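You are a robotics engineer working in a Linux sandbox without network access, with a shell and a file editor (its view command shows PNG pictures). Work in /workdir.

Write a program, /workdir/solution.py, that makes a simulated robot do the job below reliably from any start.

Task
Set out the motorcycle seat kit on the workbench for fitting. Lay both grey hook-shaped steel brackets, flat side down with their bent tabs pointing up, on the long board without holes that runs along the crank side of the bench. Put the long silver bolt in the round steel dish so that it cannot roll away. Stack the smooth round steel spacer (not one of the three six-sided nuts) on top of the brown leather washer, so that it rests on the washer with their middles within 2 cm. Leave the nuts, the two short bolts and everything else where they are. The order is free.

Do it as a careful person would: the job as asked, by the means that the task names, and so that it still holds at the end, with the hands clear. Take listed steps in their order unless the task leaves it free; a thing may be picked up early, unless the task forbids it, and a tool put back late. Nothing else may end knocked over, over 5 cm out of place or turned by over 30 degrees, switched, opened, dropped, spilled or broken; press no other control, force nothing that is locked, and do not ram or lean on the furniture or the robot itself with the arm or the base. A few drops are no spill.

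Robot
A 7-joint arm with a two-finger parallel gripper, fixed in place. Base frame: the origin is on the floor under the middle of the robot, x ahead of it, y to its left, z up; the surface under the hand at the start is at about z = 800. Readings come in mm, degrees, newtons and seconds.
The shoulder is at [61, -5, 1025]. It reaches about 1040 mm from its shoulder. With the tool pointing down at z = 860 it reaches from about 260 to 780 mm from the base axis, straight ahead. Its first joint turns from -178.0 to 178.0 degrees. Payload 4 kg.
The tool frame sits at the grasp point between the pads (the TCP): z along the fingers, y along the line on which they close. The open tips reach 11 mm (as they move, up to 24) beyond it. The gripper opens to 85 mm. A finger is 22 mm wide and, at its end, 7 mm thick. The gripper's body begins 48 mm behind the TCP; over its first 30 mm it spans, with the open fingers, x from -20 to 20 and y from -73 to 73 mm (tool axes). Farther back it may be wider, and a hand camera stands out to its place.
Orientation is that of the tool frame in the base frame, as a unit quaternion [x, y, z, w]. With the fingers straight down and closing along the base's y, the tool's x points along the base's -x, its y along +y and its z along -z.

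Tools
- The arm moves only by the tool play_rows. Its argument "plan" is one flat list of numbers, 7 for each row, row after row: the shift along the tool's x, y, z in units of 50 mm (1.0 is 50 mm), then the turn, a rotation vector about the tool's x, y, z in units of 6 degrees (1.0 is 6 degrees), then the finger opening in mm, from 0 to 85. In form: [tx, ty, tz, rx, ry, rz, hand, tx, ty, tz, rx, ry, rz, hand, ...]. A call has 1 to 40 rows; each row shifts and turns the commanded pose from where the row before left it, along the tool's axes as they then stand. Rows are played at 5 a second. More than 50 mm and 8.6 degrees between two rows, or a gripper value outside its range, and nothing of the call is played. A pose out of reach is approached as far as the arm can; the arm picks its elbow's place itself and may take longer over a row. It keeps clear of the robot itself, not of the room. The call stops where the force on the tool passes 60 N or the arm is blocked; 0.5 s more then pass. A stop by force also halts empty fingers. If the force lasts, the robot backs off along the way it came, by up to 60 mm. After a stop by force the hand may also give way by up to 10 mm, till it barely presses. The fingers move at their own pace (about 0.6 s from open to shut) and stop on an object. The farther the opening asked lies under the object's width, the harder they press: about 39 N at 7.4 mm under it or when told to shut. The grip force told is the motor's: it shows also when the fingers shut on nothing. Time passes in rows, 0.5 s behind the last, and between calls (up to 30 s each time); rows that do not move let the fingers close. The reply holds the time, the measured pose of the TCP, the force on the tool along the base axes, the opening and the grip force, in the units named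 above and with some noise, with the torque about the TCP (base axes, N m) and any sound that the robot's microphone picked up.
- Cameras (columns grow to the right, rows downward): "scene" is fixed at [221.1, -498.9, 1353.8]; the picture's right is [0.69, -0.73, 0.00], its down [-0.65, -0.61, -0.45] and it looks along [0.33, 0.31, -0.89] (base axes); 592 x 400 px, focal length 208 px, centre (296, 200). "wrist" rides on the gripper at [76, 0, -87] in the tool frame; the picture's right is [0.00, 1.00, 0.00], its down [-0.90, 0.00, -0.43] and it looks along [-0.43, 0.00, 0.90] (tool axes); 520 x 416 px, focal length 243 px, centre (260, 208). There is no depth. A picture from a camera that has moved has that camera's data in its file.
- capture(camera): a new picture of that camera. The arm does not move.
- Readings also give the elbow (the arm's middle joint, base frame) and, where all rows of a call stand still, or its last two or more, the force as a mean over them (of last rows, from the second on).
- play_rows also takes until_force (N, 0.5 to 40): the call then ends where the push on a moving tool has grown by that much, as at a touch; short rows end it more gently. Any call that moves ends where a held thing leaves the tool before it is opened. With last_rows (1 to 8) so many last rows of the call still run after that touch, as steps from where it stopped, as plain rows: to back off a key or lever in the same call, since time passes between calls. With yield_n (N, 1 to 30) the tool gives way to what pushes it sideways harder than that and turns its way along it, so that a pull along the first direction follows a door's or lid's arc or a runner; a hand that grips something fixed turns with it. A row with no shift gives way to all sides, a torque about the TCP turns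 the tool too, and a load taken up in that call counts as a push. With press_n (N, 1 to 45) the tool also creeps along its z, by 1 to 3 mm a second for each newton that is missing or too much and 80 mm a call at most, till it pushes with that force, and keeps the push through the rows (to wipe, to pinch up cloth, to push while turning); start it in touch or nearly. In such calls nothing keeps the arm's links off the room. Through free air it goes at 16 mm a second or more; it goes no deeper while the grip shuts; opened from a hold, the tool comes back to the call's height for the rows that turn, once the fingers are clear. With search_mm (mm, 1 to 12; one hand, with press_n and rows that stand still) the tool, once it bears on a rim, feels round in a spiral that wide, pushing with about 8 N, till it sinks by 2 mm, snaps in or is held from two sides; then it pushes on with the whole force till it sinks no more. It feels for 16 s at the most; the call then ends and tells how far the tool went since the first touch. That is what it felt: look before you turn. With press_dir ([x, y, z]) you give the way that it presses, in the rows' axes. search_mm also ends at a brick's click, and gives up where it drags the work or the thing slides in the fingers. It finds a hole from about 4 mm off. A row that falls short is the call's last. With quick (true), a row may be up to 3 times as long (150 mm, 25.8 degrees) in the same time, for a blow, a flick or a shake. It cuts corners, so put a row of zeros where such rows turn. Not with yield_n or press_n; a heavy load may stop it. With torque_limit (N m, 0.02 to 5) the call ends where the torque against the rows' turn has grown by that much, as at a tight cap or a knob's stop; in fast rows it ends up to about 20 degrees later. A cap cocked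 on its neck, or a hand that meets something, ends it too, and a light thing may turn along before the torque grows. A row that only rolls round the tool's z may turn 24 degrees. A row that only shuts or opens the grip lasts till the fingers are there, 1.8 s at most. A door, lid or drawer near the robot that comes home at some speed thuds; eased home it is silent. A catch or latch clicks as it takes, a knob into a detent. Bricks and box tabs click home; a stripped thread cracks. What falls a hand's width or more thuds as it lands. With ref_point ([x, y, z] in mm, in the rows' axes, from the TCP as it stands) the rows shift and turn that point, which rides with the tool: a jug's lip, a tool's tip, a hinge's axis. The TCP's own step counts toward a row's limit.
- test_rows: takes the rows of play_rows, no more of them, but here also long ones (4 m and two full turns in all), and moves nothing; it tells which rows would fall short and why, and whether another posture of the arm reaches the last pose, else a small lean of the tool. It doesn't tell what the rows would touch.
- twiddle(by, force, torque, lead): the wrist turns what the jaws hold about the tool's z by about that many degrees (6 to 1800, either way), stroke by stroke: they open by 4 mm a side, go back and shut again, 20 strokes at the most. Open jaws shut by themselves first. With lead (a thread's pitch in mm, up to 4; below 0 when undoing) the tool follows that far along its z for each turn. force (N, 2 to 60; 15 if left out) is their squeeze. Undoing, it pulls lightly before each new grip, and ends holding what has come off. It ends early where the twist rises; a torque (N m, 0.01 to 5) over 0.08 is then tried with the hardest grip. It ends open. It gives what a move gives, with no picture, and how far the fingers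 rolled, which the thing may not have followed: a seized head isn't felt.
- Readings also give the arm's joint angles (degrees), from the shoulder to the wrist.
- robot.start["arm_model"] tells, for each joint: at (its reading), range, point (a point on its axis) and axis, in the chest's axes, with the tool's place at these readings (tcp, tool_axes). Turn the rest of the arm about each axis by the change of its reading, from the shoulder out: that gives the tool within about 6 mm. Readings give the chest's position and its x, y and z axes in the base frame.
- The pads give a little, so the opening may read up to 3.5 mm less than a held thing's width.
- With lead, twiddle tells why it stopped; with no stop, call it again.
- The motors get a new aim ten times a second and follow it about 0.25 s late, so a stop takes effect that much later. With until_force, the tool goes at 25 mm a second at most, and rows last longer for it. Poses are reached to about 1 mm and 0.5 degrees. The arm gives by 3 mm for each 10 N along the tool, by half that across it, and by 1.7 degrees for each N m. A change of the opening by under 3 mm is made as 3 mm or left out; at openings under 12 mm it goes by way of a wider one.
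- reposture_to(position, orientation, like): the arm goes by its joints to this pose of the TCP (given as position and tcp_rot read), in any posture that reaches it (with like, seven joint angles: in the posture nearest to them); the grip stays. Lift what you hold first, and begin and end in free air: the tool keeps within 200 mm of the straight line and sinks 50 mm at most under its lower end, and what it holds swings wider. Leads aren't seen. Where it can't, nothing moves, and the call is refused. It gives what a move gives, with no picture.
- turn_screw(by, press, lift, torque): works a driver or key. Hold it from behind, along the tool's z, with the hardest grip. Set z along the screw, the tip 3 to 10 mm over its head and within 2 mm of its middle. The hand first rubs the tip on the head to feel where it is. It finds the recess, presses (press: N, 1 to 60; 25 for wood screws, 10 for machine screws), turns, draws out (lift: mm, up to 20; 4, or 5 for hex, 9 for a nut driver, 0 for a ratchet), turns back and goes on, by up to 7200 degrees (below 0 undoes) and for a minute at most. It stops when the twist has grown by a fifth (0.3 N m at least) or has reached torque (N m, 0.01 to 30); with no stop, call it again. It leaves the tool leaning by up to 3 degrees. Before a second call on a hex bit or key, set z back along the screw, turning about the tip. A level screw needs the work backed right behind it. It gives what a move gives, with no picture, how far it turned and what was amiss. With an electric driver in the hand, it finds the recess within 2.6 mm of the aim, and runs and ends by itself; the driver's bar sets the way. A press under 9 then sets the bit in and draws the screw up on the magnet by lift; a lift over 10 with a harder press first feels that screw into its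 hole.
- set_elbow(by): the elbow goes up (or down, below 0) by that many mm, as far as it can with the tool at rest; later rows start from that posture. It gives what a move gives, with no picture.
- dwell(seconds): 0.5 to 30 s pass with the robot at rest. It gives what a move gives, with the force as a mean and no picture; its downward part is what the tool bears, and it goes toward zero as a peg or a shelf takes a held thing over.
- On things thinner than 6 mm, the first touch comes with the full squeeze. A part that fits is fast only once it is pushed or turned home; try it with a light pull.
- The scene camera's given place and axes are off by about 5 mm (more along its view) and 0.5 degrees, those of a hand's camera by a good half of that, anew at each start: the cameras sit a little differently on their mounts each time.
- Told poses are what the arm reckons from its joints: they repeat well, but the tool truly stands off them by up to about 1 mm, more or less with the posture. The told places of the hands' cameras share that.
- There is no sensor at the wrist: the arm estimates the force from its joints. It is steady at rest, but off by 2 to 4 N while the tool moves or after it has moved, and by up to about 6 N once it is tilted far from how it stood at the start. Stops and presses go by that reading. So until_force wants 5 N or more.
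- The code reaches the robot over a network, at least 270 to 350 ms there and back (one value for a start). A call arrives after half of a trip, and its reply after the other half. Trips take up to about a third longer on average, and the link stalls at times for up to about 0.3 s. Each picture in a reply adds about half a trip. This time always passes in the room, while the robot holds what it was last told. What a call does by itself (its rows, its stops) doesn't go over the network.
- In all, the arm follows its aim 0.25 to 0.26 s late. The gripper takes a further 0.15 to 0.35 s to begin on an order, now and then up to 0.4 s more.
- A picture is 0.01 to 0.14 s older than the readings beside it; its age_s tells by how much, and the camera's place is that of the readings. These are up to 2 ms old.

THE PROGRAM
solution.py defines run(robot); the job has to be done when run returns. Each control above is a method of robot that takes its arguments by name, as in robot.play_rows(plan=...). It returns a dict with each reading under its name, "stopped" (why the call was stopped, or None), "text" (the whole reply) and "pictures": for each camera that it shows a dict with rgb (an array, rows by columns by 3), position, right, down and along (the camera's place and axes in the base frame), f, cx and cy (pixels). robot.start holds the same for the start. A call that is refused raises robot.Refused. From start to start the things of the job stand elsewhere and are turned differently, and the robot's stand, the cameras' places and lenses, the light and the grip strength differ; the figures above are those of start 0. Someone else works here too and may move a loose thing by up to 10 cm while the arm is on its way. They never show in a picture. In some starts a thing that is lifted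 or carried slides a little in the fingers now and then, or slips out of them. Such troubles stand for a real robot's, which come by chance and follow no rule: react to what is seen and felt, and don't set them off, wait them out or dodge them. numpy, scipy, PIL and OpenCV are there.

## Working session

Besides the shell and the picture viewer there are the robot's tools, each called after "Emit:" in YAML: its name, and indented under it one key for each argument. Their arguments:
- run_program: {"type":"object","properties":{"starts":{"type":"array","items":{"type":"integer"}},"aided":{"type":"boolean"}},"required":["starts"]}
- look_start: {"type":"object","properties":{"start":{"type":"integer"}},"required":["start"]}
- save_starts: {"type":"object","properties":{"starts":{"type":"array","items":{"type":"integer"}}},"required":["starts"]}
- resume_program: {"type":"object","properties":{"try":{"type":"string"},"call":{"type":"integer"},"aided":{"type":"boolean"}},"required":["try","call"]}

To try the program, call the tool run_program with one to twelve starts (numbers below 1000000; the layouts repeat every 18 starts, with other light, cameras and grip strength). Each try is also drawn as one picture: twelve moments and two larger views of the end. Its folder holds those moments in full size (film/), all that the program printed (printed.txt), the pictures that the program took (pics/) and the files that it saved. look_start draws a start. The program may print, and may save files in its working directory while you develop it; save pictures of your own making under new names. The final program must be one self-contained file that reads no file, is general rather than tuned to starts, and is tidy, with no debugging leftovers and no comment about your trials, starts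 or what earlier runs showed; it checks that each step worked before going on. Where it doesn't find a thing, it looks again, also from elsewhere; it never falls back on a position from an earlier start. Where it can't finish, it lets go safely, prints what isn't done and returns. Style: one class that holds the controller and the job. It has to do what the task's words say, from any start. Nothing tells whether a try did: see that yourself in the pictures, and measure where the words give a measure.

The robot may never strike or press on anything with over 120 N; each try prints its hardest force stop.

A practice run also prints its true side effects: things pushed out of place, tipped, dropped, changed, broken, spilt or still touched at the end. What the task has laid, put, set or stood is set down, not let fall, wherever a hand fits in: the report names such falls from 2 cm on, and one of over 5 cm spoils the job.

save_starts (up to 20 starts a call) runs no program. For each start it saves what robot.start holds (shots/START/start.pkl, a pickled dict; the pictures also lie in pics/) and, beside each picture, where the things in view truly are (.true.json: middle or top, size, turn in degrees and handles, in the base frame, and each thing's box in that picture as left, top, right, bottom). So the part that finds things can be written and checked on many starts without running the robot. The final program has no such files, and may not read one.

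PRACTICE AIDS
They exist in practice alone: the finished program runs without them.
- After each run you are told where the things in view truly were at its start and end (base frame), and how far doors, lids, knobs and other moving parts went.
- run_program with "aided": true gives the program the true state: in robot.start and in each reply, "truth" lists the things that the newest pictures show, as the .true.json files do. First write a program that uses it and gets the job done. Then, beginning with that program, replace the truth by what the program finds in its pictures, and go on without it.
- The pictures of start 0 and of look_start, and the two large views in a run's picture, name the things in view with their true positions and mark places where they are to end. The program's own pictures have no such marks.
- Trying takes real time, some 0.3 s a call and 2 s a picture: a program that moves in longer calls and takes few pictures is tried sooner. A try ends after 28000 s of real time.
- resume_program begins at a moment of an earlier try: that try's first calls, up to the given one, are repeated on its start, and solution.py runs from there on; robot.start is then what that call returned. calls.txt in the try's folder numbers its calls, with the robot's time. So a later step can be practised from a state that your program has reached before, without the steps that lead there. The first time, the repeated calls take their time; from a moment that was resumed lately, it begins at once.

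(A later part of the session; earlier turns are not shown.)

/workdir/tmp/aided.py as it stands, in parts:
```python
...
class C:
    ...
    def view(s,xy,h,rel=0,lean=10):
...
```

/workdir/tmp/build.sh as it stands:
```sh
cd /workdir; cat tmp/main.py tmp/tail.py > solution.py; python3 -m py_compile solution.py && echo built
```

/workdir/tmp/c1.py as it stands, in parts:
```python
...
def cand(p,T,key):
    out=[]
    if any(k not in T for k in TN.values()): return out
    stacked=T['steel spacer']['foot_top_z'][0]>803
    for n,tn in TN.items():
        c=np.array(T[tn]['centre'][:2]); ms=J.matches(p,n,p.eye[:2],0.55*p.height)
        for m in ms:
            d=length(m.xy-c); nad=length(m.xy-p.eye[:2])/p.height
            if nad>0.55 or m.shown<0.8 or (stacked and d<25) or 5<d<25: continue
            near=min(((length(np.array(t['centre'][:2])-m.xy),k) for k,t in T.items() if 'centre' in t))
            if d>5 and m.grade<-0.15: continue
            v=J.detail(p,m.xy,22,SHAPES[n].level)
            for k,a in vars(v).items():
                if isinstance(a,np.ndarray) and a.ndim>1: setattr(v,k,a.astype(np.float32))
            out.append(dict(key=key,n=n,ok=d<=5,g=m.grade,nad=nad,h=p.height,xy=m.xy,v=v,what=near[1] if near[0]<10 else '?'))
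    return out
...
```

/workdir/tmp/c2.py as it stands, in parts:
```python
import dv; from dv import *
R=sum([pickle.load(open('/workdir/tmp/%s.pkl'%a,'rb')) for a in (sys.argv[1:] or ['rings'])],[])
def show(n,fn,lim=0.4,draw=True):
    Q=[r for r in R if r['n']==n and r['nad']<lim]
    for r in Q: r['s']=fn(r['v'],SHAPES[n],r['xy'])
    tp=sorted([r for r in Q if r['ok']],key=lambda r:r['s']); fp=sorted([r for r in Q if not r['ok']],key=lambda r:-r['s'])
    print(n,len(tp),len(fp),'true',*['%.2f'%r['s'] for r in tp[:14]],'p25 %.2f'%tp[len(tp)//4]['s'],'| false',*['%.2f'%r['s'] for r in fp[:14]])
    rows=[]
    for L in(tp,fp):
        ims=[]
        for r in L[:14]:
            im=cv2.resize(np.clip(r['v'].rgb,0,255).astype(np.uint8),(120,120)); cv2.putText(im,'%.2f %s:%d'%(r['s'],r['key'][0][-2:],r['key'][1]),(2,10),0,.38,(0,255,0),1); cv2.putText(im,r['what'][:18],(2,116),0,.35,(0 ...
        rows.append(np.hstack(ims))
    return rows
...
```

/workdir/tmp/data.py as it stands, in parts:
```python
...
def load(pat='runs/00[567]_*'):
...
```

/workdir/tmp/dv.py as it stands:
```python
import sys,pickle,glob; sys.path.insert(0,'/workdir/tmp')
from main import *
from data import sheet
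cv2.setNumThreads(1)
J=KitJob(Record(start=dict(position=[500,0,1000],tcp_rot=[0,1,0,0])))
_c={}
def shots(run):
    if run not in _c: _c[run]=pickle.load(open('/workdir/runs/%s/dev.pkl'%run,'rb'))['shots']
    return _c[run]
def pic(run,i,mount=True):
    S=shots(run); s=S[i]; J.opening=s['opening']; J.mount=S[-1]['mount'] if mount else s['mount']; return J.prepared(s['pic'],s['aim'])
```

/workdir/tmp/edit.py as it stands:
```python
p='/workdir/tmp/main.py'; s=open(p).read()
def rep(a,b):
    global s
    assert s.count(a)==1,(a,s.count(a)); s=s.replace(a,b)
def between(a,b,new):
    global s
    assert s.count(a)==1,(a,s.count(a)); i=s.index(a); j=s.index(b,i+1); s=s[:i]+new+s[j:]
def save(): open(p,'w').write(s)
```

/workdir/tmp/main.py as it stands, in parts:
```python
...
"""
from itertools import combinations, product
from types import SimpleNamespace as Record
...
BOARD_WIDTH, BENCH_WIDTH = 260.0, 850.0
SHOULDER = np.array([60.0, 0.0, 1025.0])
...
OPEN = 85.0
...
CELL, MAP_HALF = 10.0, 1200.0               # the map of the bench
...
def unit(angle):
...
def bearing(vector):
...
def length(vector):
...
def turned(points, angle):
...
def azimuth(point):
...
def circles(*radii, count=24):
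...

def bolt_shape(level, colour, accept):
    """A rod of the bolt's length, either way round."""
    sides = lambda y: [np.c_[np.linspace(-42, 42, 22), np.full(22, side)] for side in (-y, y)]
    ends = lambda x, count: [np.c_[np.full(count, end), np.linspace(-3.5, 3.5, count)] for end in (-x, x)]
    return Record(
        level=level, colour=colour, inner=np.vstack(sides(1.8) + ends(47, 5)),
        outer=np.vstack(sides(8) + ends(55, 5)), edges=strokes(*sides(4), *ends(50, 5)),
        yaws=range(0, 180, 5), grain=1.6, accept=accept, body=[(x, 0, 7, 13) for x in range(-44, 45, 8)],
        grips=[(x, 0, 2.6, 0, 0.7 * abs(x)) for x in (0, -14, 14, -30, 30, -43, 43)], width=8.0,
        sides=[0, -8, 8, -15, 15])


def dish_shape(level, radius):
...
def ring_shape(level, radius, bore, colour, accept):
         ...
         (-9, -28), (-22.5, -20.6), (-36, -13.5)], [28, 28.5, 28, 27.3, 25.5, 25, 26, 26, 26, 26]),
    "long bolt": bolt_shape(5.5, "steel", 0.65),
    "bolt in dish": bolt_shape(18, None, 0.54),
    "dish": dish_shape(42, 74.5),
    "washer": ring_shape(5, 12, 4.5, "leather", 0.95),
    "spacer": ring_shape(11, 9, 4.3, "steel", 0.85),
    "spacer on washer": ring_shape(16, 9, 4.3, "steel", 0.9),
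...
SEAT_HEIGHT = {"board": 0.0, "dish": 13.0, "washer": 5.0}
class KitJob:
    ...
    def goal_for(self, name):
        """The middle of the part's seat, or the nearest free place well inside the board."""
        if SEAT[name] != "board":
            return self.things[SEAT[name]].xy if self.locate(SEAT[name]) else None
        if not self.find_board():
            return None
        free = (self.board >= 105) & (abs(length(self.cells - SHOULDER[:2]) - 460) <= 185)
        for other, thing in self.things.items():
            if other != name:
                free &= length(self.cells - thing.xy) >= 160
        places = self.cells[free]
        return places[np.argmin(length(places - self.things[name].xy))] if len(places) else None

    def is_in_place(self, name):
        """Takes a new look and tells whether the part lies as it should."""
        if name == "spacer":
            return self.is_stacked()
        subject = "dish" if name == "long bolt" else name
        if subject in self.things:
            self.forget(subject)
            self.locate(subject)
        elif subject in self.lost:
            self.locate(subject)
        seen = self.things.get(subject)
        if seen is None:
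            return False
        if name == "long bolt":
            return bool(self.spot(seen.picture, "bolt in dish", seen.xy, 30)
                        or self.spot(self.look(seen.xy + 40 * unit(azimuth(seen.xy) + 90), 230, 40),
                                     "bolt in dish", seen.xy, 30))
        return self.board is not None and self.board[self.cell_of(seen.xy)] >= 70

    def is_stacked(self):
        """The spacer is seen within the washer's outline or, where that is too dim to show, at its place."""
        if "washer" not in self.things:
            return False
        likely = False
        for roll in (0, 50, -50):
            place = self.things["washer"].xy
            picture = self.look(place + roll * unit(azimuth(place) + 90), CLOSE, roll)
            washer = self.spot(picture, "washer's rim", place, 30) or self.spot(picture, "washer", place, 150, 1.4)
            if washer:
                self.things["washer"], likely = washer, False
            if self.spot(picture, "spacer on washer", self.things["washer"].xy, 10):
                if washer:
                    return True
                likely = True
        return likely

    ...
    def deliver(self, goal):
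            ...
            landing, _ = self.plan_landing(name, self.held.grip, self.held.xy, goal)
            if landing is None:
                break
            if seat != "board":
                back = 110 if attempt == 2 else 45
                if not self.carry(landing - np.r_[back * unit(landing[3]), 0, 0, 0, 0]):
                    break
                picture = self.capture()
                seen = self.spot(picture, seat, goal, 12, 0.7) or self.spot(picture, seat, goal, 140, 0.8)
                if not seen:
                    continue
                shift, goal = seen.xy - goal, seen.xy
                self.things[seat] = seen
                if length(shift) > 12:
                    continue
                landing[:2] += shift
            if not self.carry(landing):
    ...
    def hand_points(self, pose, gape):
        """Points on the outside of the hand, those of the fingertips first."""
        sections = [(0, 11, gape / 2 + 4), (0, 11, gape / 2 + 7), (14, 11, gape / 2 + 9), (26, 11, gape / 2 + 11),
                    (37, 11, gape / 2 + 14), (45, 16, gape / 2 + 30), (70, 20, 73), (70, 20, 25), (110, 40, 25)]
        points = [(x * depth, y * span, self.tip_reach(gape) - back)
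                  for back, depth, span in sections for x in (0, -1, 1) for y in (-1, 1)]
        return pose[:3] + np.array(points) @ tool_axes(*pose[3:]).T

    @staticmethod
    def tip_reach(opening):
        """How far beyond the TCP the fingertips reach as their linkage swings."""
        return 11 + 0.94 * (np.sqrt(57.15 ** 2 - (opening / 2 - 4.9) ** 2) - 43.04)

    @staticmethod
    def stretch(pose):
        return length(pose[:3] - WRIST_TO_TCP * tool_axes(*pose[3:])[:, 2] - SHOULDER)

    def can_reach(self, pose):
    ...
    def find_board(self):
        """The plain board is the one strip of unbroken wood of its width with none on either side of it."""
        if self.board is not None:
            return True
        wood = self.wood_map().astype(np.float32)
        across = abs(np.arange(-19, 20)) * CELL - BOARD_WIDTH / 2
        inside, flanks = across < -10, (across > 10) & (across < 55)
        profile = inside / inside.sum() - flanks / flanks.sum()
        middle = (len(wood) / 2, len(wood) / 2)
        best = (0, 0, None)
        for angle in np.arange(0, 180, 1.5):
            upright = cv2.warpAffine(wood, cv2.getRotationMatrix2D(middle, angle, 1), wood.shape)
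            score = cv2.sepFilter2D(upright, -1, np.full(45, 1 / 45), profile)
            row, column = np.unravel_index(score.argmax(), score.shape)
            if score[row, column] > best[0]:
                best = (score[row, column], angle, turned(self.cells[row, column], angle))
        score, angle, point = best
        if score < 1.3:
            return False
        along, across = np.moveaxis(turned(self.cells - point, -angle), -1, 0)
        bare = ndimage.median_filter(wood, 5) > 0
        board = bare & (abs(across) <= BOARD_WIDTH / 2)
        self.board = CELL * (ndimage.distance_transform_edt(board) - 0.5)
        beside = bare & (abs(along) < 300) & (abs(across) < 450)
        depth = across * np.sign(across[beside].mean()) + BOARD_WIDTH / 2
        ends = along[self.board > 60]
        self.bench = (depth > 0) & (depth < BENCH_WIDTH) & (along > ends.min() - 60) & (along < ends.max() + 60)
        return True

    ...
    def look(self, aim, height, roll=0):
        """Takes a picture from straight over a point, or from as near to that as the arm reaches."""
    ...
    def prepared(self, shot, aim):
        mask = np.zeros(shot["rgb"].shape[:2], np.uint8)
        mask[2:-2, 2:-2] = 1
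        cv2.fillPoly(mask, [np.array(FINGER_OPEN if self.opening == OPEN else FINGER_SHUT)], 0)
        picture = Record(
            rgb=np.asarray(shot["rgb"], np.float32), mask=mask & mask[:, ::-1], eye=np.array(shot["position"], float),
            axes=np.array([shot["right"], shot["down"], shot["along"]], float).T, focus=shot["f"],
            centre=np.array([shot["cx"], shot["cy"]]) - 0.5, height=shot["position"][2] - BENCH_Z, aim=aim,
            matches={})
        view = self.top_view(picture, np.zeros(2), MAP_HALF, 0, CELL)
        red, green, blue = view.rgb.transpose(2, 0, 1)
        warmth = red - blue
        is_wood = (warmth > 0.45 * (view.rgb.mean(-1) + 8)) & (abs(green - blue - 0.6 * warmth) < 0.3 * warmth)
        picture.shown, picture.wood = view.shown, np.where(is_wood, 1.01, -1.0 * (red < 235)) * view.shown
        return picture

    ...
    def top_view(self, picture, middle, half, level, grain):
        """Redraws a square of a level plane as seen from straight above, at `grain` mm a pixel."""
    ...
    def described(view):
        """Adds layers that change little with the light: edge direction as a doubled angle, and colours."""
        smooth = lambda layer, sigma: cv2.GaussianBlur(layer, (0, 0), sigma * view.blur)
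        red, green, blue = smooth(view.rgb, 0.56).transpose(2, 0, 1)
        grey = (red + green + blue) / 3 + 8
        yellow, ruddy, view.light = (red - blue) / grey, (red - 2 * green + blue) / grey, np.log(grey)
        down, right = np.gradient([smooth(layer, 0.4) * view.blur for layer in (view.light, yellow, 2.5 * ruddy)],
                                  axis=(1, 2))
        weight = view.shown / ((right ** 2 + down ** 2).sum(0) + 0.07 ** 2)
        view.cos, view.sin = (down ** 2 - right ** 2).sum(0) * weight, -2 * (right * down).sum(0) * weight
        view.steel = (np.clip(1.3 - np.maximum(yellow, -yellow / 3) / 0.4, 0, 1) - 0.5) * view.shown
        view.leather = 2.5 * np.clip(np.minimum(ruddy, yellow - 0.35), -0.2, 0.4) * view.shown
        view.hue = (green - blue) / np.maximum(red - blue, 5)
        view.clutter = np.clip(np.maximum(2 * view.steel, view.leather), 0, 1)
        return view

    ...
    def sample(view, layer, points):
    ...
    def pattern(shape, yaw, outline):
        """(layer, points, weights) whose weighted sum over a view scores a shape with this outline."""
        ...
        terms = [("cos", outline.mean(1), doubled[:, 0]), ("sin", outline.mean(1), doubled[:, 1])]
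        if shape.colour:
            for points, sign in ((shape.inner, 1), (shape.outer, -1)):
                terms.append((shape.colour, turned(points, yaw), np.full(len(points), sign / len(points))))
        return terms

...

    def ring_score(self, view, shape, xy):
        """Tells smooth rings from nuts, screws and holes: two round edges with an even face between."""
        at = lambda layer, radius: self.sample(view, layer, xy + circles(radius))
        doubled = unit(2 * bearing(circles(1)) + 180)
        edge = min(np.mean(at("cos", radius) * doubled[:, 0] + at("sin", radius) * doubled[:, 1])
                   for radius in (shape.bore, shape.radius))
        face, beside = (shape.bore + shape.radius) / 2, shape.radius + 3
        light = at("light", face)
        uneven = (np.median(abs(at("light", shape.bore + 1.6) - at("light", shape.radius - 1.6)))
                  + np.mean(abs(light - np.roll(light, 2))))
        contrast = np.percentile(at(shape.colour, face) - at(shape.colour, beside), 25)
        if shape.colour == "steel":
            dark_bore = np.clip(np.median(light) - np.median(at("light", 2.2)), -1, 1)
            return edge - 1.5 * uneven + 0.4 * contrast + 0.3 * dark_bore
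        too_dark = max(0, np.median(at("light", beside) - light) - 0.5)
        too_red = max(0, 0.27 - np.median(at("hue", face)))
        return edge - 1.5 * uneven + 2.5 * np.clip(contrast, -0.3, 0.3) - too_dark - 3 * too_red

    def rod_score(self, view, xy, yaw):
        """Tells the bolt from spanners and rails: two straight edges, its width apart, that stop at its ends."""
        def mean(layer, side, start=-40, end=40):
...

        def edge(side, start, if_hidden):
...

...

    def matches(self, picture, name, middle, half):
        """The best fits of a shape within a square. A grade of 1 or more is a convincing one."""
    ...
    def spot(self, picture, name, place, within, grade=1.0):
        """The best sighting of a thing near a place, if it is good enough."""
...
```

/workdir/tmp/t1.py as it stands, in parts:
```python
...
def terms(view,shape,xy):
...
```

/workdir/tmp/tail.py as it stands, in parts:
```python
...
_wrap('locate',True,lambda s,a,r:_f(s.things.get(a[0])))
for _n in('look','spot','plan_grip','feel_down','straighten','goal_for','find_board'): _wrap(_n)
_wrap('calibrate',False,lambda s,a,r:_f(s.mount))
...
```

```bash
cd /workdir/tmp; cat > e16.py <<'E'
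from edit import *
between('    def ring_score(self, view, shape, xy):','    def rod_score(','''    def ring_score(self, view, shape, xy):
        """Tells smooth rings from nuts, screws and holes: two round edges of full size, with an even face between."""
        at = lambda layer, radius: self.sample(view, layer, xy + circles(radius))
        cos, sin = unit(2 * bearing(circles(1)) + 180).T
        edge = lambda radius: np.mean(at("cos", radius) * cos + at("sin", radius) * sin)
        outline = min(edge(shape.bore), edge(shape.radius))
        face, beside = (shape.bore + shape.radius) / 2, shape.radius + 3
        light = at("light", face)
        uneven = (np.median(abs(at("light", shape.bore + 1.6) - at("light", shape.radius - 1.6)))
                  + np.median(abs(light - np.roll(light, 2))))
        contrast = np.percentile(at(shape.colour, face) - at(shape.colour, beside), 25)
        if shape.colour == "steel":
            too_small = max(0, edge(shape.radius - 1.8) - edge(shape.radius + 0.6))
            dark_bore = np.clip(np.median(light) - np.median(at("light", 2.2)), -1, 1)
            return outline - 0.5 * uneven + 0.2 * contrast - 0.8 * too_small + 0.17 * dark_bore
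        too_dark = max(0, np.median(at("light", beside) - light) - 0.5)
        too_red = max(0, 0.27 - np.median(at("hue", face)))
        return outline - 1.5 * uneven + 2.5 * np.clip(contrast, -0.3, 0.3) - too_dark - 3 * too_red

''')
rep('ring_shape(5, 12, 4.5, "leather", 0.95)','ring_shape(5, 12, 4.5, "leather", 0.8)')
rep('ring_shape(11, 9, 4.3, "steel", 0.85)','ring_shape(11, 9, 4.3, "steel", 0.72)')
rep('place, 150, 1.4)','place, 150, 1.3)')
save()
E
python3 e16.py; cd ..; python3 tmp/c2.py; python3 tmp/ev2.py spacer,washer
```

```text
spacer 74 1885 true 0.61 0.67 0.72 0.77 0.78 0.79 0.79 0.79 0.80 0.85 0.86 0.86 0.86 0.87 p25 0.97 | false 0.63 0.59 0.58 0.58 0.57 0.57 0.56 0.55 0.55 0.54 0.54 0.54 0.54 0.52
washer 54 940 true 0.27 0.72 0.88 0.93 1.00 1.06 1.15 1.16 1.18 1.18 1.19 1.19 1.20 1.20 p25 1.20 | false 0.50 0.43 0.40 0.40 0.39 0.38 0.37 0.37 0.35 0.34 0.32 0.31 0.31 0.31
spacer 0.23 s/pic
  high 34 true 0.58(2) 0.75(71) 0.93(428) 1.00(143) med 1.51(165) false 1.27(1) 1.27(106) 1.19(38) 1.19(35) err 7.3  
  mid 36 true 0.52(359) 0.75(360) 1.03(77) 1.06(362) med 1.56(42) false 1.05(241) 1.00(541) 0.98(241) 0.94(541) err 7.7  
  near 57 true 1.02(81) 1.18(372) 1.21(97) 1.23(366) med 1.70(62) false 0.82(388) 0.81(516) 0.80(212) 0.80(240) err 7.6  
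  nadir 31 true 1.38(45) 1.51(63) 1.54(383) 1.57(365) med 1.71(98) false 0.81(516) 0.80(212) 0.80(240) 0.79(540) err 5.6  
washer 0.23 s/pic
  high 25 true 0.64(107) 0.67(280) 0.85(143) 0.89(315) med 1.30(71) false 1.43(543) 1.31(544) 1.30(394) 1.29(391) err 9.7  
  mid 30 true 1.16(148) 1.17(433) 1.37(207) 1.37(511) med 1.68(434) false 1.45(577) 1.38(550) 1.26(434) 1.26(149) err 5.9  
  near 32 true 1.56(324) 1.58(323) 1.67(327) 1.69(341) med 1.80(80) false 1.25(554) 1.11(153) 1.03(438) 1.00(254) err 5.9  
  nadir 20 true 1.56(324) 1.58(323) 1.69(341) 1.70(212) med 1.79(172) false 0.32(98) 0.28(367) 0.26(9) 0.24(289) err 5.3  
```

View /workdir/tmp/m.png

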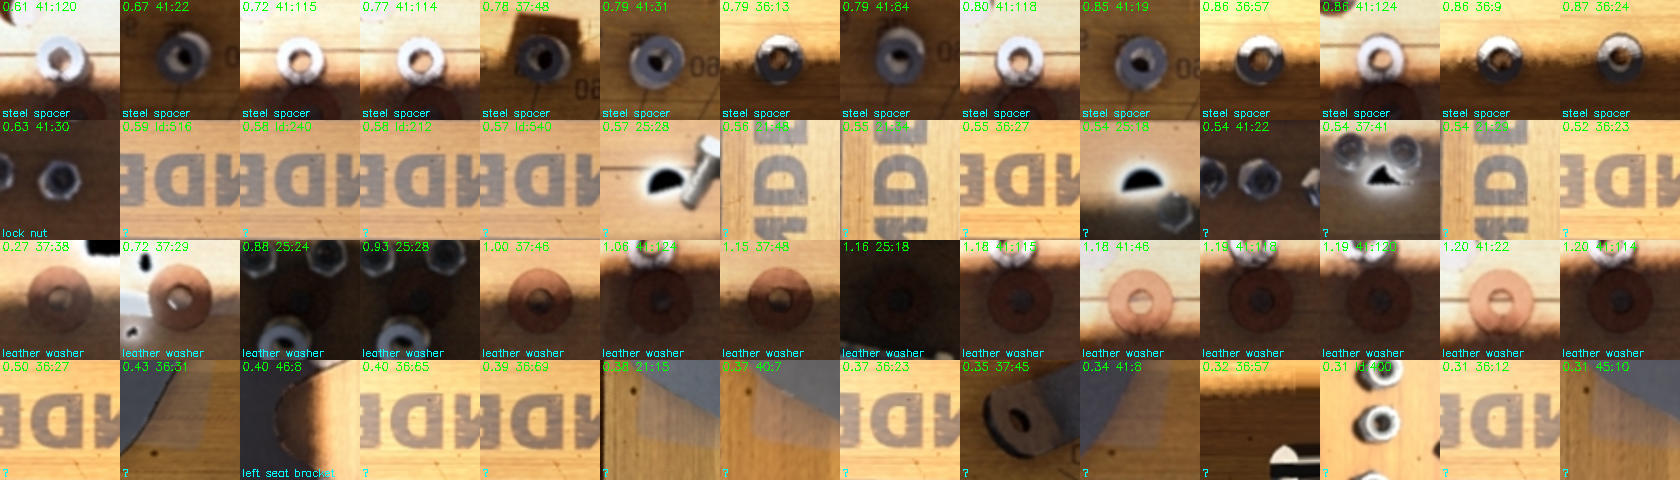

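```bash
cd /workdir; grep -n "bolt in dish" runs/015_start40/log.txt | head; cat > tmp/c6.py <<'E'
import dv,re,os; from dv import *
from multiprocessing import Pool
def new(run):
    S=shots(run); out=[]
    for i,s in enumerate(S):
        T={t['name']:t for t in s['seen']}; e=np.array(s['pic']['position'])
        if 'steel parts dish' not in T or s['opening']<80 or not 980<e[2]<1060: continue
        c=np.array(T['steel parts dish']['centre'][:2])
        if length(c-e[:2])>75: continue
        b=s['truth'].get('long bolt'); inn=bool(b and length(np.array(b['centre'][:2])-c)<60)
        if not inn and any(length(np.array(x['truth']['long bolt']['centre'][:2])-c)<60 for x in S[max(i-3,0):i+3] if 'long bolt' in x['truth']): continue
        if sum(o['ok']==inn for o in out)>=8: continue
        p=pic(run,i); del p.wood,p.shown; out.append(dict(key=(run,i),ok=inn,p=p,c=c,mount=J.mount,b=b))
    dv._c.clear(); return out
if __name__=='__main__':
    runs=[os.path.basename(d) for p in sys.argv[2:] for d in sorted(glob.glob('/workdir/runs/%s_*'%p))]
    with Pool(2) as P: R=sum(P.map(new,runs,1),[])
    pickle.dump(R,open('/workdir/tmp/%s.pkl'%sys.argv[1],'wb')); print(len(R))
E
python3 tmp/c6.py dishes 010 015; cat > tmp/c7.py <<'E'
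import dv; from dv import *
from multiprocessing import Pool
R=sum([pickle.load(open('/workdir/tmp/%s.pkl'%a,'rb')) for a in (sys.argv[1:] or ['dishes'])],[])
def one(i):
    r=R[i]; J.mount=r['mount']; m=J.spot(r['p'],'bolt in dish',r['c'],30,-9); v=J.top_view(r['p'],r['c'],80,18,160/200)
    im=np.ascontiguousarray(np.clip(v.rgb,0,255).astype(np.uint8)[:200,:200]); g=m.grade if m else 0
    if m:
        for e in(-50,50): cv2.circle(im,tuple(((m.xy+e*unit(m.yaw)-v.corner)/v.grain).astype(int).tolist()),3,(255,0,0),-1)
    cv2.putText(im,'%.2f %s:%d'%(g,r['key'][0][-2:],r['key'][1]),(2,12),0,.5,(0,255,0),1); return g,im,r['ok']
with Pool(2) as P: O=P.map(one,range(len(R)))
tp=sorted([o for o in O if o[2]],key=lambda o:o[0]); fp=sorted([o for o in O if not o[2]],key=lambda o:-o[0])
print(len(tp),[round(o[0],2) for o in tp[:16]],len(fp),[round(o[0],2) for o in fp[:8]])
cv2.imwrite('/workdir/tmp/m.png',np.vstack([np.hstack([o[1] for o in L[:8]]) for L in(tp,fp)])[...,::-1])
E
python3 tmp/c7.py
```

```text
147:  . spot pic83 bolt in dish [876.0, -157.1] 30 = None 
149:  . spot pic84 bolt in dish [876.0, -157.1] 30 = None 
235: . spot pic149 bolt in dish [876.3, -157.2] 30 = None 
237: . spot pic150 bolt in dish [876.3, -157.2] 30 = None 
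54
36 [0, 0, 0, 0, np.float64(1.11), np.float64(1.12), np.float64(1.15), np.float64(1.16), np.float64(1.2), np.float64(1.21), np.float64(1.22), np.float64(1.23), np.float64(1.25), np.float64(1.26), np.float64(1.28), np.float64(1.3)] 18 [np.float64(0.94), np.float64(0.74), np.float64(0.72), np.float64(0.72), np.float64(0.68), np.float64(0.66), np.float64(0.66), np.float64(0.64)]
```

View /workdir/tmp/m.png

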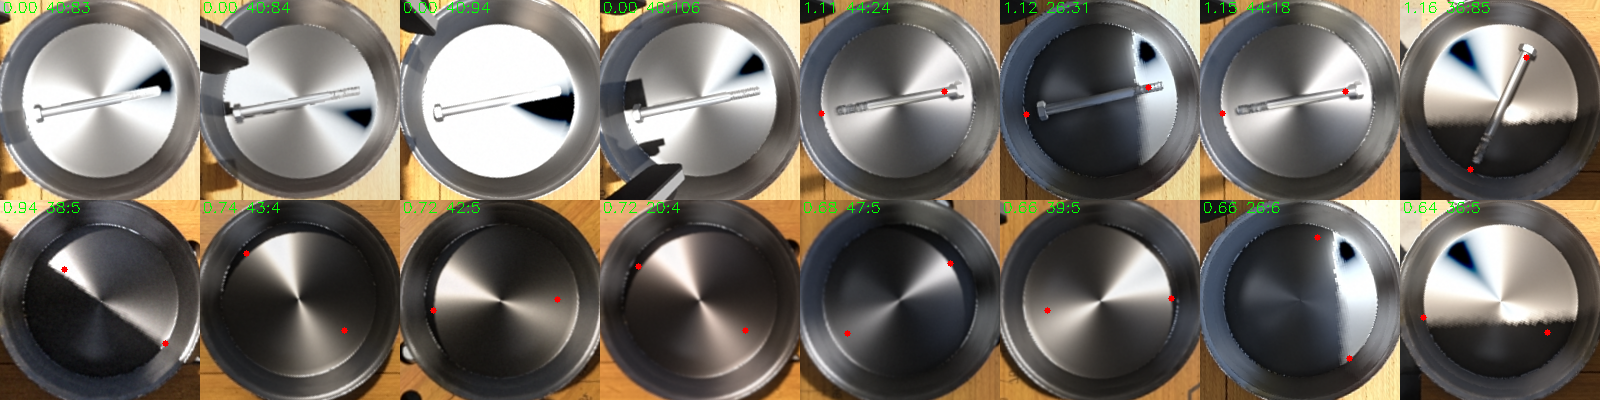

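```bash
cd /workdir/tmp; cat > e17.py <<'E'
from edit import *
rep('''        view.clutter = np.clip(''','''        square = (int(12 / view.grain) | 1,) * 2
        relief = ndimage.grey_closing(view.light, square) - ndimage.grey_opening(view.light, square)
        view.slender = np.clip(relief / 0.2, 0, 1) * view.shown
        view.clutter = np.clip(''')
rep('bolt_shape(18, None, 0.54)','bolt_shape(18, "slender", 1.0)')
rep('''        if shape.colour:
            for points, sign in ((shape.inner, 1), (shape.outer, -1)):
                terms.append((shape.colour, turned(points, yaw), np.full(len(points), sign / len(points))))
''','''        for points, sign in ((shape.inner, 1), (shape.outer, -1)):
            terms.append((shape.colour, turned(points, yaw), np.full(len(points), sign / len(points))))
''')
rep('goal, 140, 0.8)','goal, 140, 0.9)')
save()
E
python3 e17.py; cd ..; sed -i 's/\[round(o\[0\],2) for o in tp\[:16\]\]/np.round([o[0] for o in tp[:16]],2)/; s/\[round(o\[0\],2) for o in fp\[:8\]\]/np.round([o[0] for o in fp[:8]],2)/' tmp/c7.py; python3 tmp/c7.py; python3 tmp/ev3.py 2>&1 | grep -i "dish"
```

```text
36 [0.   0.66 0.68 0.75 0.75 0.75 0.76 0.76 0.77 0.78 0.8  0.82 0.83 0.87
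 0.9  0.91] 18 [1.05 0.91 0.9  0.89 0.86 0.74 0.72 0.67]
empty dish 16 0.00(12,0.0) 0.00(174,0.0) 0.00(214,0.0) 0.00(254,0.0) 0.00(290,0.0) ... 0.99(438) 1.00(153) 1.05(554)
bolt in dish 15 0.72(534,1.0) 0.73(458,1.0) 0.76(27,1.0) 0.77(234,1.0) 0.77(382,1.0) ... 0.95(62) 1.00(418) 1.03(133)
dest steel parts dish 13 1.10(496,0.6) 1.13(192,0.6) 1.40(304,0.6) 1.47(95,0.8) 1.50(131,0.7) ... 1.80(232) 1.82(532) 1.84(380)
```

View /workdir/tmp/m.png

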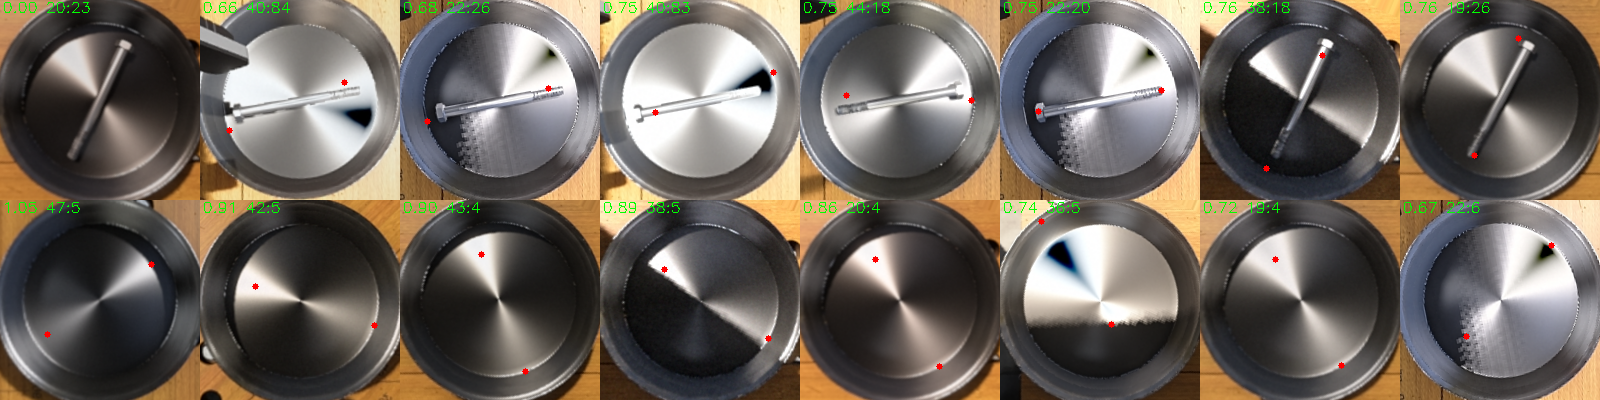

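```bash
cd /workdir; cat > tmp/c8.py <<'E'
import dv; from dv import *
import os
if not os.path.exists('/workdir/tmp/dishes_old.pkl'):
    import ev2_old as O; L=[]
    for i,s in enumerate(O.S):
        t=s['tag']; T=s['truth']
        if t=='steel parts dish' or t=='long bolt' and T[t]['foot_top_z'][0]>806:
            J.mount=np.zeros(6); J.opening=OPEN; p=J.prepared(s['pic'],None); del p.wood,p.shown
            c=np.array(T['steel parts dish']['centre'][:2]); m=J.spot(p,'dish',c,15,.5)
            L.append(dict(key=('old',i),ok=t=='long bolt',p=p,c=m.xy if m else c,mount=np.zeros(6)))
    pickle.dump(L,open('/workdir/tmp/dishes_old.pkl','wb'))
R=sum([pickle.load(open('/workdir/tmp/%s.pkl'%a,'rb')) for a in (sys.argv[1:] or ['dishes','dishes_old'])],[])
def rod(p,c,k=5,sig=.7,pct=20,flank=13,eps=30,lim=57):
    v=J.top_view(p,c,64,18,1.0); light=cv2.GaussianBlur(np.log(v.rgb.mean(-1)+eps),(0,0),sig)
    rel=ndimage.grey_closing(light,k)-ndimage.grey_opening(light,k)
    yy,xx=np.mgrid[:128,:128]-64; floor=(np.hypot(xx,yy)<lim)&v.shown
    rel=rel/(np.median(rel[floor])+.01)*floor; best=(-9,)
    for yaw in range(0,180,4):
        u=cv2.warpAffine(rel.astype(np.float32),cv2.getRotationMatrix2D((64,64),yaw,1),(128,128))
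        band=cv2.blur(u,(12,9)); con=band-np.minimum(np.roll(band,flank,0),np.roll(band,-flank,0))
        s=np.min([np.roll(con,d,1) for d in(-30,-18,-6,6,18,30)],0)
        best=max(best,(float(s.max()),yaw))
    return best[0],v,rel
if __name__=='__main__':
  for kw in(dict(k=3),dict(k=7),dict(k=9),dict(k=7,eps=80),dict(k=5,sig=.4),dict(k=7,sig=1.0),dict(k=5)):
    O=[]
    for r in R: J.mount=r['mount']; O.append((*rod(r['p'],r['c'],**kw),r))
    tp=sorted([o for o in O if o[3]['ok']],key=lambda o:o[0]); fp=sorted([o for o in O if not o[3]['ok']],key=lambda o:-o[0])
    print(kw,len(tp),np.round([o[0] for o in tp[:8]],2),len(fp),np.round([o[0] for o in fp[:6]],2))
  def im(o):
    a=np.ascontiguousarray(np.clip(o[1].rgb,0,255).astype(np.uint8)); cv2.putText(a,'%.2f %s:%d'%(o[0],o[3]['key'][0][-2:],o[3]['key'][1]),(2,12),0,.4,(0,255,0),1)
    return np.vstack([a,np.repeat(np.clip(o[2]*25,0,255).astype(np.uint8)[...,None],3,2)])
  cv2.imwrite('/workdir/tmp/m.png',np.hstack([im(o) for L in(tp,fp) for o in L[:6]])[...,::-1])
E
python3 tmp/c8.py
```

```text
{'k': 3} 51 [1.07 1.23 1.61 1.75 2.24 2.25 2.42 2.48] 34 [2.15 1.86 0.93 0.93 0.92 0.89]
{'k': 7} 51 [6.87 7.05 7.19 7.53 7.56 7.58 9.31 9.56] 34 [5.41 5.1  4.66 4.34 4.09 4.08]
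{'k': 9} 51 [ 5.97  6.16  7.7   8.16  8.24  9.65  9.93 10.07] 34 [7.48 7.46 6.61 6.37 6.28 5.44]
{'k': 7, 'eps': 80} 51 [6.21 6.97 7.35 7.45 7.7  8.34 8.6  8.61] 34 [4.22 3.75 3.72 3.7  3.64 3.56]
{'k': 5, 'sig': 0.4} 51 [1.72 2.03 3.22 3.26 4.13 5.05 5.27 5.67] 34 [3.65 3.59 3.08 2.69 2.02 1.73]
{'k': 7, 'sig': 1.0} 51 [5.79 5.93 8.14 8.65 9.1  9.22 9.55 9.6 ] 34 [5.73 4.92 4.76 4.58 4.26 4.25]
{'k': 5} 51 [3.33 3.71 5.35 5.4  5.43 6.68 7.07 7.33] 34 [4.64 4.51 3.03 2.36 1.8  1.77]
```

View /workdir/tmp/m.png

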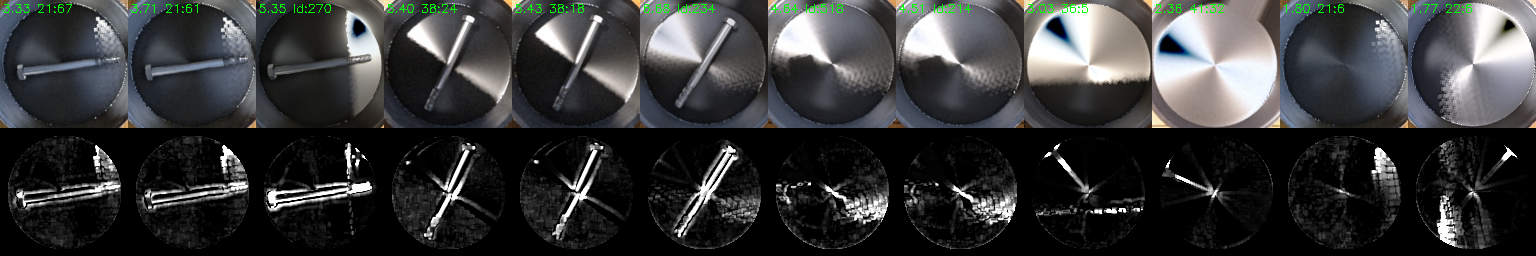

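```bash
cd /workdir; cat > tmp/c9.py <<'E'
from c8 import *
def rod(p,c,k=7,eps=80,flank=13,base=.01,segs=range(-30,31,12),useflank=1):
    v=J.top_view(p,c,64,18,1.0); light=cv2.GaussianBlur(np.log(v.rgb.mean(-1)+eps),(0,0),.7)
    rel=ndimage.grey_closing(light,k)-ndimage.grey_opening(light,k)
    floor=(np.hypot(*np.mgrid[-64:64,-64:64])<57)&v.shown
    rel=(rel/(np.median(rel[floor])+base)*floor).astype(np.float32); best=0
    for yaw in range(0,180,4):
        band=cv2.blur(cv2.warpAffine(rel,cv2.getRotationMatrix2D((64,64),yaw,1),(128,128)),(12,9))
        if useflank: band=band-np.minimum(np.roll(band,flank,0),np.roll(band,-flank,0))
        best=max(best,ndimage.minimum_filter1d(band,60,mode='constant').max())
    return best
for kw in(dict(),dict(useflank=0),dict(eps=150),dict(eps=150,useflank=0),dict(k=9,eps=150),dict(base=.005),dict(base=.02),dict(base=.005,useflank=0),dict(base=.005,eps=150)):
    O=[]
    for r in R: J.mount=r['mount']; O.append((rod(r['p'],r['c'],**kw),r['ok']))
    print(kw,np.round(sorted(o[0] for o in O if o[1])[:8],2),np.round(sorted(o[0] for o in O if not o[1])[::-1][:6],2))
E
python3 tmp/c9.py
```

```text
{} [5.49 6.99 7.01 7.49 7.64 7.87 7.92 8.04] [4.51 3.86 3.74 3.36 3.17 3.12]
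{'useflank': 0} [6.31 7.3  7.6  8.07 8.13 8.22 8.38 8.62] [5.03 4.87 4.78 3.86 3.74 3.17]
{'eps': 150} [4.59 5.84 6.34 6.57 6.62 6.66 6.68 6.95] [3.18 3.17 2.91 2.9  2.84 2.67]
{'eps': 150, 'useflank': 0} [5.28 6.28 6.66 6.76 6.8  6.85 7.16 7.23] [4.07 3.97 3.43 3.17 3.01 2.9 ]
{'k': 9, 'eps': 150} [5.1  5.35 6.56 6.64 7.29 7.66 7.74 7.78] [6.29 5.25 5.06 4.97 4.77 4.61]
{'base': 0.005} [ 7.04  8.8   8.86  9.36  9.5  10.58 10.75 10.84] [8.5  7.47 7.21 5.5  5.36 5.35]
{'base': 0.02} [3.81 4.26 4.44 4.51 4.9  4.92 4.98 5.09] [2.33 2.11 2.07 2.   1.97 1.87]
{'base': 0.005, 'useflank': 0} [ 8.09  9.16  9.64 10.23 10.41 11.35 11.36 11.44] [9.17 7.47 7.21 7.11 6.8  5.5 ]
{'base': 0.005, 'eps': 150} [ 6.17  8.65  8.66  9.03  9.77 10.01 10.06 10.89] [6.07 6.06 5.79 4.84 4.77 4.3 ]
```

```bash
cd /workdir; sed -i 's/^for kw in(.*/for kw in(dict(base=.02,useflank=0),dict(base=.04),dict(base=.04,useflank=0),dict(base=1),dict(base=1,useflank=0)):/; s/\[:8\],2)/[:8],3)/; s/\[:6\],2))/[:6],3))/' tmp/c9.py; python3 tmp/c9.py
```

```text
{'base': 0.02, 'useflank': 0} [4.308 4.377 4.51  4.774 5.188 5.225 5.278 5.344] [3.171 2.999 2.51  2.127 2.001 1.868]
{'base': 0.04} [2.197 2.3   2.363 2.415 2.523 2.733 2.817 2.82 ] [1.291 1.207 1.181 1.131 1.019 0.934]
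{'base': 0.04, 'useflank': 0} [2.221 2.3   2.597 2.692 2.715 2.832 2.834 2.892] [1.823 1.718 1.325 1.275 1.019 0.934]
{'base': 1} [0.091 0.094 0.104 0.106 0.117 0.118 0.119 0.119] [0.068 0.056 0.053 0.048 0.042 0.037]
{'base': 1, 'useflank': 0} [0.092 0.094 0.111 0.113 0.118 0.122 0.123 0.123] [0.085 0.08  0.069 0.052 0.042 0.037]
```

```bash
cd /workdir/tmp; cat > e18.py <<'E'
from edit import *
rep('''        square = (int(12 / view.grain) | 1,) * 2
        relief = ndimage.grey_closing(view.light, square) - ndimage.grey_opening(view.light, square)
        view.slender = np.clip(relief / 0.2, 0, 1) * view.shown
''','')
rep('''    "long bolt": bolt_shape(5.5, "steel", 0.65),
    "bolt in dish": bolt_shape(18, "slender", 1.0),
    "dish": dish_shape(42, 74.5),
''','''    "long bolt": bolt_shape(),
    "dish": dish_shape(42, 74.5),
''')
rep('def bolt_shape(level, colour, accept):','def bolt_shape():')
rep('''        level=level, colour=colour, inner=np.vstack(sides(1.8)''','''        level=5.5, colour="steel", inner=np.vstack(sides(1.8)''')
rep('grain=1.6, accept=accept,','grain=1.6, accept=0.65,')
rep('''            return bool(self.spot(seen.picture, "bolt in dish", seen.xy, 30)
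                        or self.spot(self.look(seen.xy + 40 * unit(azimuth(seen.xy) + 90), 230, 40),
                                     "bolt in dish", seen.xy, 30))
''','''            others = (self.look(seen.xy + roll * unit(azimuth(seen.xy) + 90), 230, roll) for roll in (40, -40))
            return any(self.shows_bolt_in_dish(picture, seen.xy) for picture in chain([seen.picture], others))
''')
rep('from itertools import combinations, product','from itertools import chain, combinations, product')
rep('''    def matches(self, picture, name, middle, half):''','''    def shows_bolt_in_dish(self, picture, dish):
        """The floor of the dish is smooth, so only the bolt draws a long, narrow band of fine detail on it."""
        view = self.top_view(picture, dish, 64, SEAT_HEIGHT["dish"] + 5, 1.0)
        light = cv2.GaussianBlur(np.log(view.rgb.mean(-1) + 80), (0, 0), 0.7)
        relief = ndimage.grey_closing(light, 7) - ndimage.grey_opening(light, 7)
        floor = np.hypot(*np.mgrid[-64:64, -64:64]) < 57
        relief *= (floor & view.shown) / (np.median(relief[floor]) + 0.04)
        for yaw in range(0, 180, 4):
            band = cv2.blur(cv2.warpAffine(relief, cv2.getRotationMatrix2D((64, 64), yaw, 1), relief.shape), (12, 9))
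            band -= np.minimum(np.roll(band, 13, 0), np.roll(band, -13, 0))
            if ndimage.minimum_filter1d(band, 60, mode="constant").max() > 1.7:
                return True
        return False

    def matches(self, picture, name, middle, half):''')
save()
E
python3 e18.py; cd ..; cat > tmp/c10.py <<'E'
from c8 import *
O=[]
for r in R: J.mount=r['mount']; O.append((J.shows_bolt_in_dish(r['p'],r['c']),r['ok']))
print(sum(a==b for a,b in O),len(O))
E
python3 tmp/c10.py; sed -i "s/for _n in('look','spot',/for _n in('shows_bolt_in_dish','look','spot',/" tmp/tail.py; grep -n "left the tool" -B12 -A40 runs/015_start47/log.txt | cut -c1-170 | head -90; grep -n "< is_in_place wide bracket = False" -B14 -A14 runs/015_start43/log.txt | cut -c1-170
```

```text
85 85
61-  < locate wide bracket = True <[338.5, -59.3] y17 g1.69 s1.00>
62- < is_in_place wide bracket = True 
63-< set_out wide bracket = True 
64-> set_out long bolt t=158
65- . goal_for long bolt = [846.9, -99.2] 
66- > pick long bolt [846.9, -99.2] t=158
67-  . plan_grip long bolt [846.9, -99.2] = ([732.8, 136.0, 829.2, 100.7, 25.0, 0.0],23.0) 
68-  . spot pic16 long bolt [731.9, 141.1] 12 0.7 = <[732.9, 136.7] y102 g1.69 s1.00> 
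69-  . feel_down [733.9, 131.6, 829.2, 101.8, 25.0, 0.0] 50 = 0.0 
70- < pick long bolt [846.9, -99.2] = True 
71- > deliver [846.9, -99.2] t=175
72-  . spot pic17 dish [846.9, -99.2] 12 0.7 = <[843.4, -100.0] y-0 g1.88 s0.73> 
73:  . follow [838.2, -99.4, 881.2, -7.2, 25.0, 0.0] = False stopped in row 2: the held thing left the tool; th w0.0 f24 
74- < deliver [846.9, -99.2] = False 
75- > is_in_place long bolt t=189
76-  > locate dish t=189
77-   . look [843.4, -100.0] 232.0 0 = pic18 
78-  < locate dish = True <[842.9, -99.4] y0 g1.89 s1.00>
79-  . spot pic18 bolt in dish [842.9, -99.4] 30 = <[826.3, -119.1] y140 g1.54 s1.00> 
80- < is_in_place long bolt = True 
81-< set_out long bolt = True 
82-> set_out spacer t=190
83- . goal_for spacer = [752.9, 171.9] 
84- > pick spacer [752.9, 171.9] t=190
85-  . plan_grip spacer [752.9, 171.9] = ([701.5, -191.3, 828.5, 345.0, 5.0, 0.0],33) 
86-  . spot pic19 spacer [702.2, -191.5] 12 0.7 = <[702.3, -193.7] y4 g1.57 s1.00> 
87-  . feel_down [701.6, -193.5, 828.5, 345.0, 5.0, 0.0] 50 = 0.0 
88- < pick spacer [752.9, 171.9] = True 
89- > deliver [752.9, 171.9] t=202
90-  . spot pic20 washer [752.9, 171.9] 12 0.7 = <[752.8, 169.2] y5 g1.52 s1.00> 
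91-  . feel_down [752.1, 169.0, 834.5, 13.9, 5.0, 0.0] 20 = 0.0 
92- < deliver [752.9, 171.9] = True 
93- > is_in_place spacer t=220
94-  . look [752.8, 169.2] 190.0 0 = pic21 
95-  . spot pic21 washer [752.8, 169.2] 150 = None 
96-  . spot pic21 spacer on washer [752.8, 169.2] 10 = <[752.9, 168.2] y1 g2.14 s1.00> 
97- < is_in_place spacer = True 
98-< set_out spacer = True 
99-> is_in_place narrow bracket t=221
100- > locate narrow bracket t=221
101-  . look [339.1, 212.5] 194.0 0 = pic22 
102- < locate narrow bracket = True <[338.0, 212.0] y329 g1.59 s1.00>
103-< is_in_place narrow bracket = True 
104-> is_in_place wide bracket t=225
105- > locate wide bracket t=225
106-  . look [338.5, -59.3] 194.0 0 = pic23 
107- < locate wide bracket = True <[338.3, -59.2] y17 g1.69 s1.00>
108-< is_in_place wide bracket = True 
109-> is_in_place long bolt t=229
110- > locate dish t=229
111-  . look [842.9, -99.4] 232.0 0 = pic24 
112- < locate dish = True <[843.2, -99.7] y-3 g1.89 s1.00>
113- . spot pic24 bolt in dish [843.2, -99.7] 30 = <[826.2, -118.8] y140 g1.54 s1.00> 
79-  . look [668.2, -504.6] 190.0 0 = pic17 
80-  . spot pic17 washer [668.2, -504.6] 150 = None 
81-  . spot pic17 spacer on washer [668.2, -504.6] 10 = <[666.6, -504.1] y2 g2.17 s1.00> 
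82- < is_in_place spacer = True 
83-< set_out spacer = True 
84-> is_in_place narrow bracket t=168
85- > locate narrow bracket t=168
86-  . look [586.7, -101.4] 194.0 0 = pic18 
87- < locate narrow bracket = True <[587.9, -102.0] y284 g1.68 s1.00>
88-< is_in_place narrow bracket = True 
89-> is_in_place wide bracket t=172
90- > locate wide bracket t=172
91-  . look [424.5, -441.2] 194.0 0 = pic19 
92- < locate wide bracket = True <[422.1, -441.2] y98 g1.69 s1.00>
93:< is_in_place wide bracket = False 
94-> set_out wide bracket t=176
95- . find_board = True 
96- . goal_for wide bracket = [440.0, -40.0] 
97- > pick wide bracket [440.0, -40.0] t=176
98-  . plan_grip wide bracket [440.0, -40.0] = ([440.0, -476.8, 826.0, 250.9, 0.0, 0.0],41.0) 
99-  . spot pic20 wide bracket [422.1, -441.2] 12 0.7 = <[422.2, -441.7] y99 g1.57 s0.87> 
100-  . feel_down [440.5, -477.1, 826.0, 251.7, 0.0, 0.0] 50 = 0.0 
101- < pick wide bracket [440.0, -40.0] = True 
102- > deliver [440.0, -40.0] t=189
103-  . follow [470.6, -14.6, 816.0, -6.0, 0.0, 0.0] = False stopped in row 14: the force on the tool changed b w26.0 f21 
104-  . feel_down [470.6, -14.6, 826.0, -6.0, 0.0, 0.0] 20 = -1.5 
105- < deliver [440.0, -40.0] = True 
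106- > is_in_place wide bracket t=206
107-  > locate wide bracket t=206
```

```bash
cd /workdir; grep -n "wide bracket" runs/015_start43/log.txt | cut -c1-170 | head -24; sed -n 28,56p runs/015_start43/log.txt | cut -c1-170
```

```text
13:> locate wide bracket t=40
15:< locate wide bracket = True <[424.5, -441.2] y97 g1.62 s1.00>
44:> set_out wide bracket t=105
46: . goal_for wide bracket = None 
47:< set_out wide bracket = False 
89:> is_in_place wide bracket t=172
90: > locate wide bracket t=172
92: < locate wide bracket = True <[422.1, -441.2] y98 g1.69 s1.00>
93:< is_in_place wide bracket = False 
94:> set_out wide bracket t=176
96: . goal_for wide bracket = [440.0, -40.0] 
97: > pick wide bracket [440.0, -40.0] t=176
98:  . plan_grip wide bracket [440.0, -40.0] = ([440.0, -476.8, 826.0, 250.9, 0.0, 0.0],41.0) 
99:  . spot pic20 wide bracket [422.1, -441.2] 12 0.7 = <[422.2, -441.7] y99 g1.57 s0.87> 
101: < pick wide bracket [440.0, -40.0] = True 
106: > is_in_place wide bracket t=206
107:  > locate wide bracket t=206
109:  < locate wide bracket = True <[436.9, -40.9] y202 g1.64 s1.00>
110: < is_in_place wide bracket = True 
111:< set_out wide bracket = True 
 . goal_for narrow bracket = [590.0, -100.0] 
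 > pick narrow bracket [590.0, -100.0] t=73
  . plan_grip narrow bracket [590.0, -100.0] = ([607.5, -435.0, 826.0, 249.0, 5.0, 0.0],41.0) 
  . spot pic10 narrow bracket [639.4, -433.9] 12 0.7 = <[637.9, -434.5] y181 g1.70 s0.91> 
  . feel_down [605.9, -435.3, 826.0, 248.6, 5.0, 0.0] 50 = 0.0 
 < pick narrow bracket [590.0, -100.0] = True 
 > deliver [590.0, -100.0] t=89
  . follow [596.8, -131.2, 816.0, -10.7, 5.0, 0.0] = False stopped in row 15: the force on the tool changed b w26.0 f21 
  . feel_down [596.8, -131.2, 826.0, -10.7, 5.0, 0.0] 20 = -0.4 
 < deliver [590.0, -100.0] = True 
 > is_in_place narrow bracket t=104
  > locate narrow bracket t=104
   . look [590.0, -100.0] 194.0 0 = pic11 
  < locate narrow bracket = True <[586.7, -101.4] y281 g1.58 s1.00>
 < is_in_place narrow bracket = True 
< set_out narrow bracket = True 
> set_out wide bracket t=105
 . find_board = True 
 . goal_for wide bracket = None 
< set_out wide bracket = False 
> set_out long bolt t=105
 . goal_for long bolt = [401.0, -640.2] 
 > pick long bolt [401.0, -640.2] t=105
  . plan_grip long bolt [401.0, -640.2] = ([622.3, -485.6, 828.9, 10.2, 15.0, 0.0],23.0) 
  . spot pic12 long bolt [638.3, -482.7] 12 0.7 = <[635.7, -484.7] y11 g1.61 s1.00> 
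  . feel_down [619.7, -487.8, 828.9, 10.9, 15.0, 0.0] 50 = 0.0 
 < pick long bolt [401.0, -640.2] = True 
 > deliver [401.0, -640.2] t=119
  . spot pic13 dish [401.0, -640.2] 12 0.7 = <[398.6, -640.3] y1 g1.97 s0.63> 
```

```bash
cd /workdir/tmp; cat > e19.py <<'E'
from edit import *
between('''        free = (self.board >= 105)''','    def is_in_place(','''        room = np.minimum(self.board - 105, 185 - abs(length(self.cells - SHOULDER[:2]) - 460))
        for other, thing in self.things.items():
            if other != name:
                room = np.minimum(room, length(self.cells - thing.xy) - 160)
        places, room = self.cells[room > -25], room[room > -25]
        cost = length(places - self.things[name].xy) + 20 * np.maximum(-room, 0)
        return places[cost.argmin()] if len(places) else None

''')
between('''        bare = ndimage.median_filter(wood, 5) > 0''','''    @staticmethod
    def cell_of''','''        wood, strip = ndimage.median_filter(wood, 5), abs(across) <= BOARD_WIDTH / 2
        core = along[CELL * ndimage.distance_transform_edt(strip & (wood > 0)) > 65]
        between_ends = (along > core.min() - 65) & (along < core.max() + 65)
        self.board = CELL * (ndimage.distance_transform_edt(strip & between_ends & (wood >= 0)) - 0.5)
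        beside = (wood > 0) & (abs(along) < 300) & (abs(across) < 450)
        depth = across * np.sign(across[beside].mean()) + BOARD_WIDTH / 2
        self.bench = between_ends & (depth > 0) & (depth < BENCH_WIDTH)
        return True

''')
rep('(red < 235)','(red < 220)')
save()
E
python3 e19.py; cd ..; python3 tmp/t9.py $(ls runs | grep 015_) $(ls runs | grep 010_); sh tmp/build.sh
```

```text
built
```

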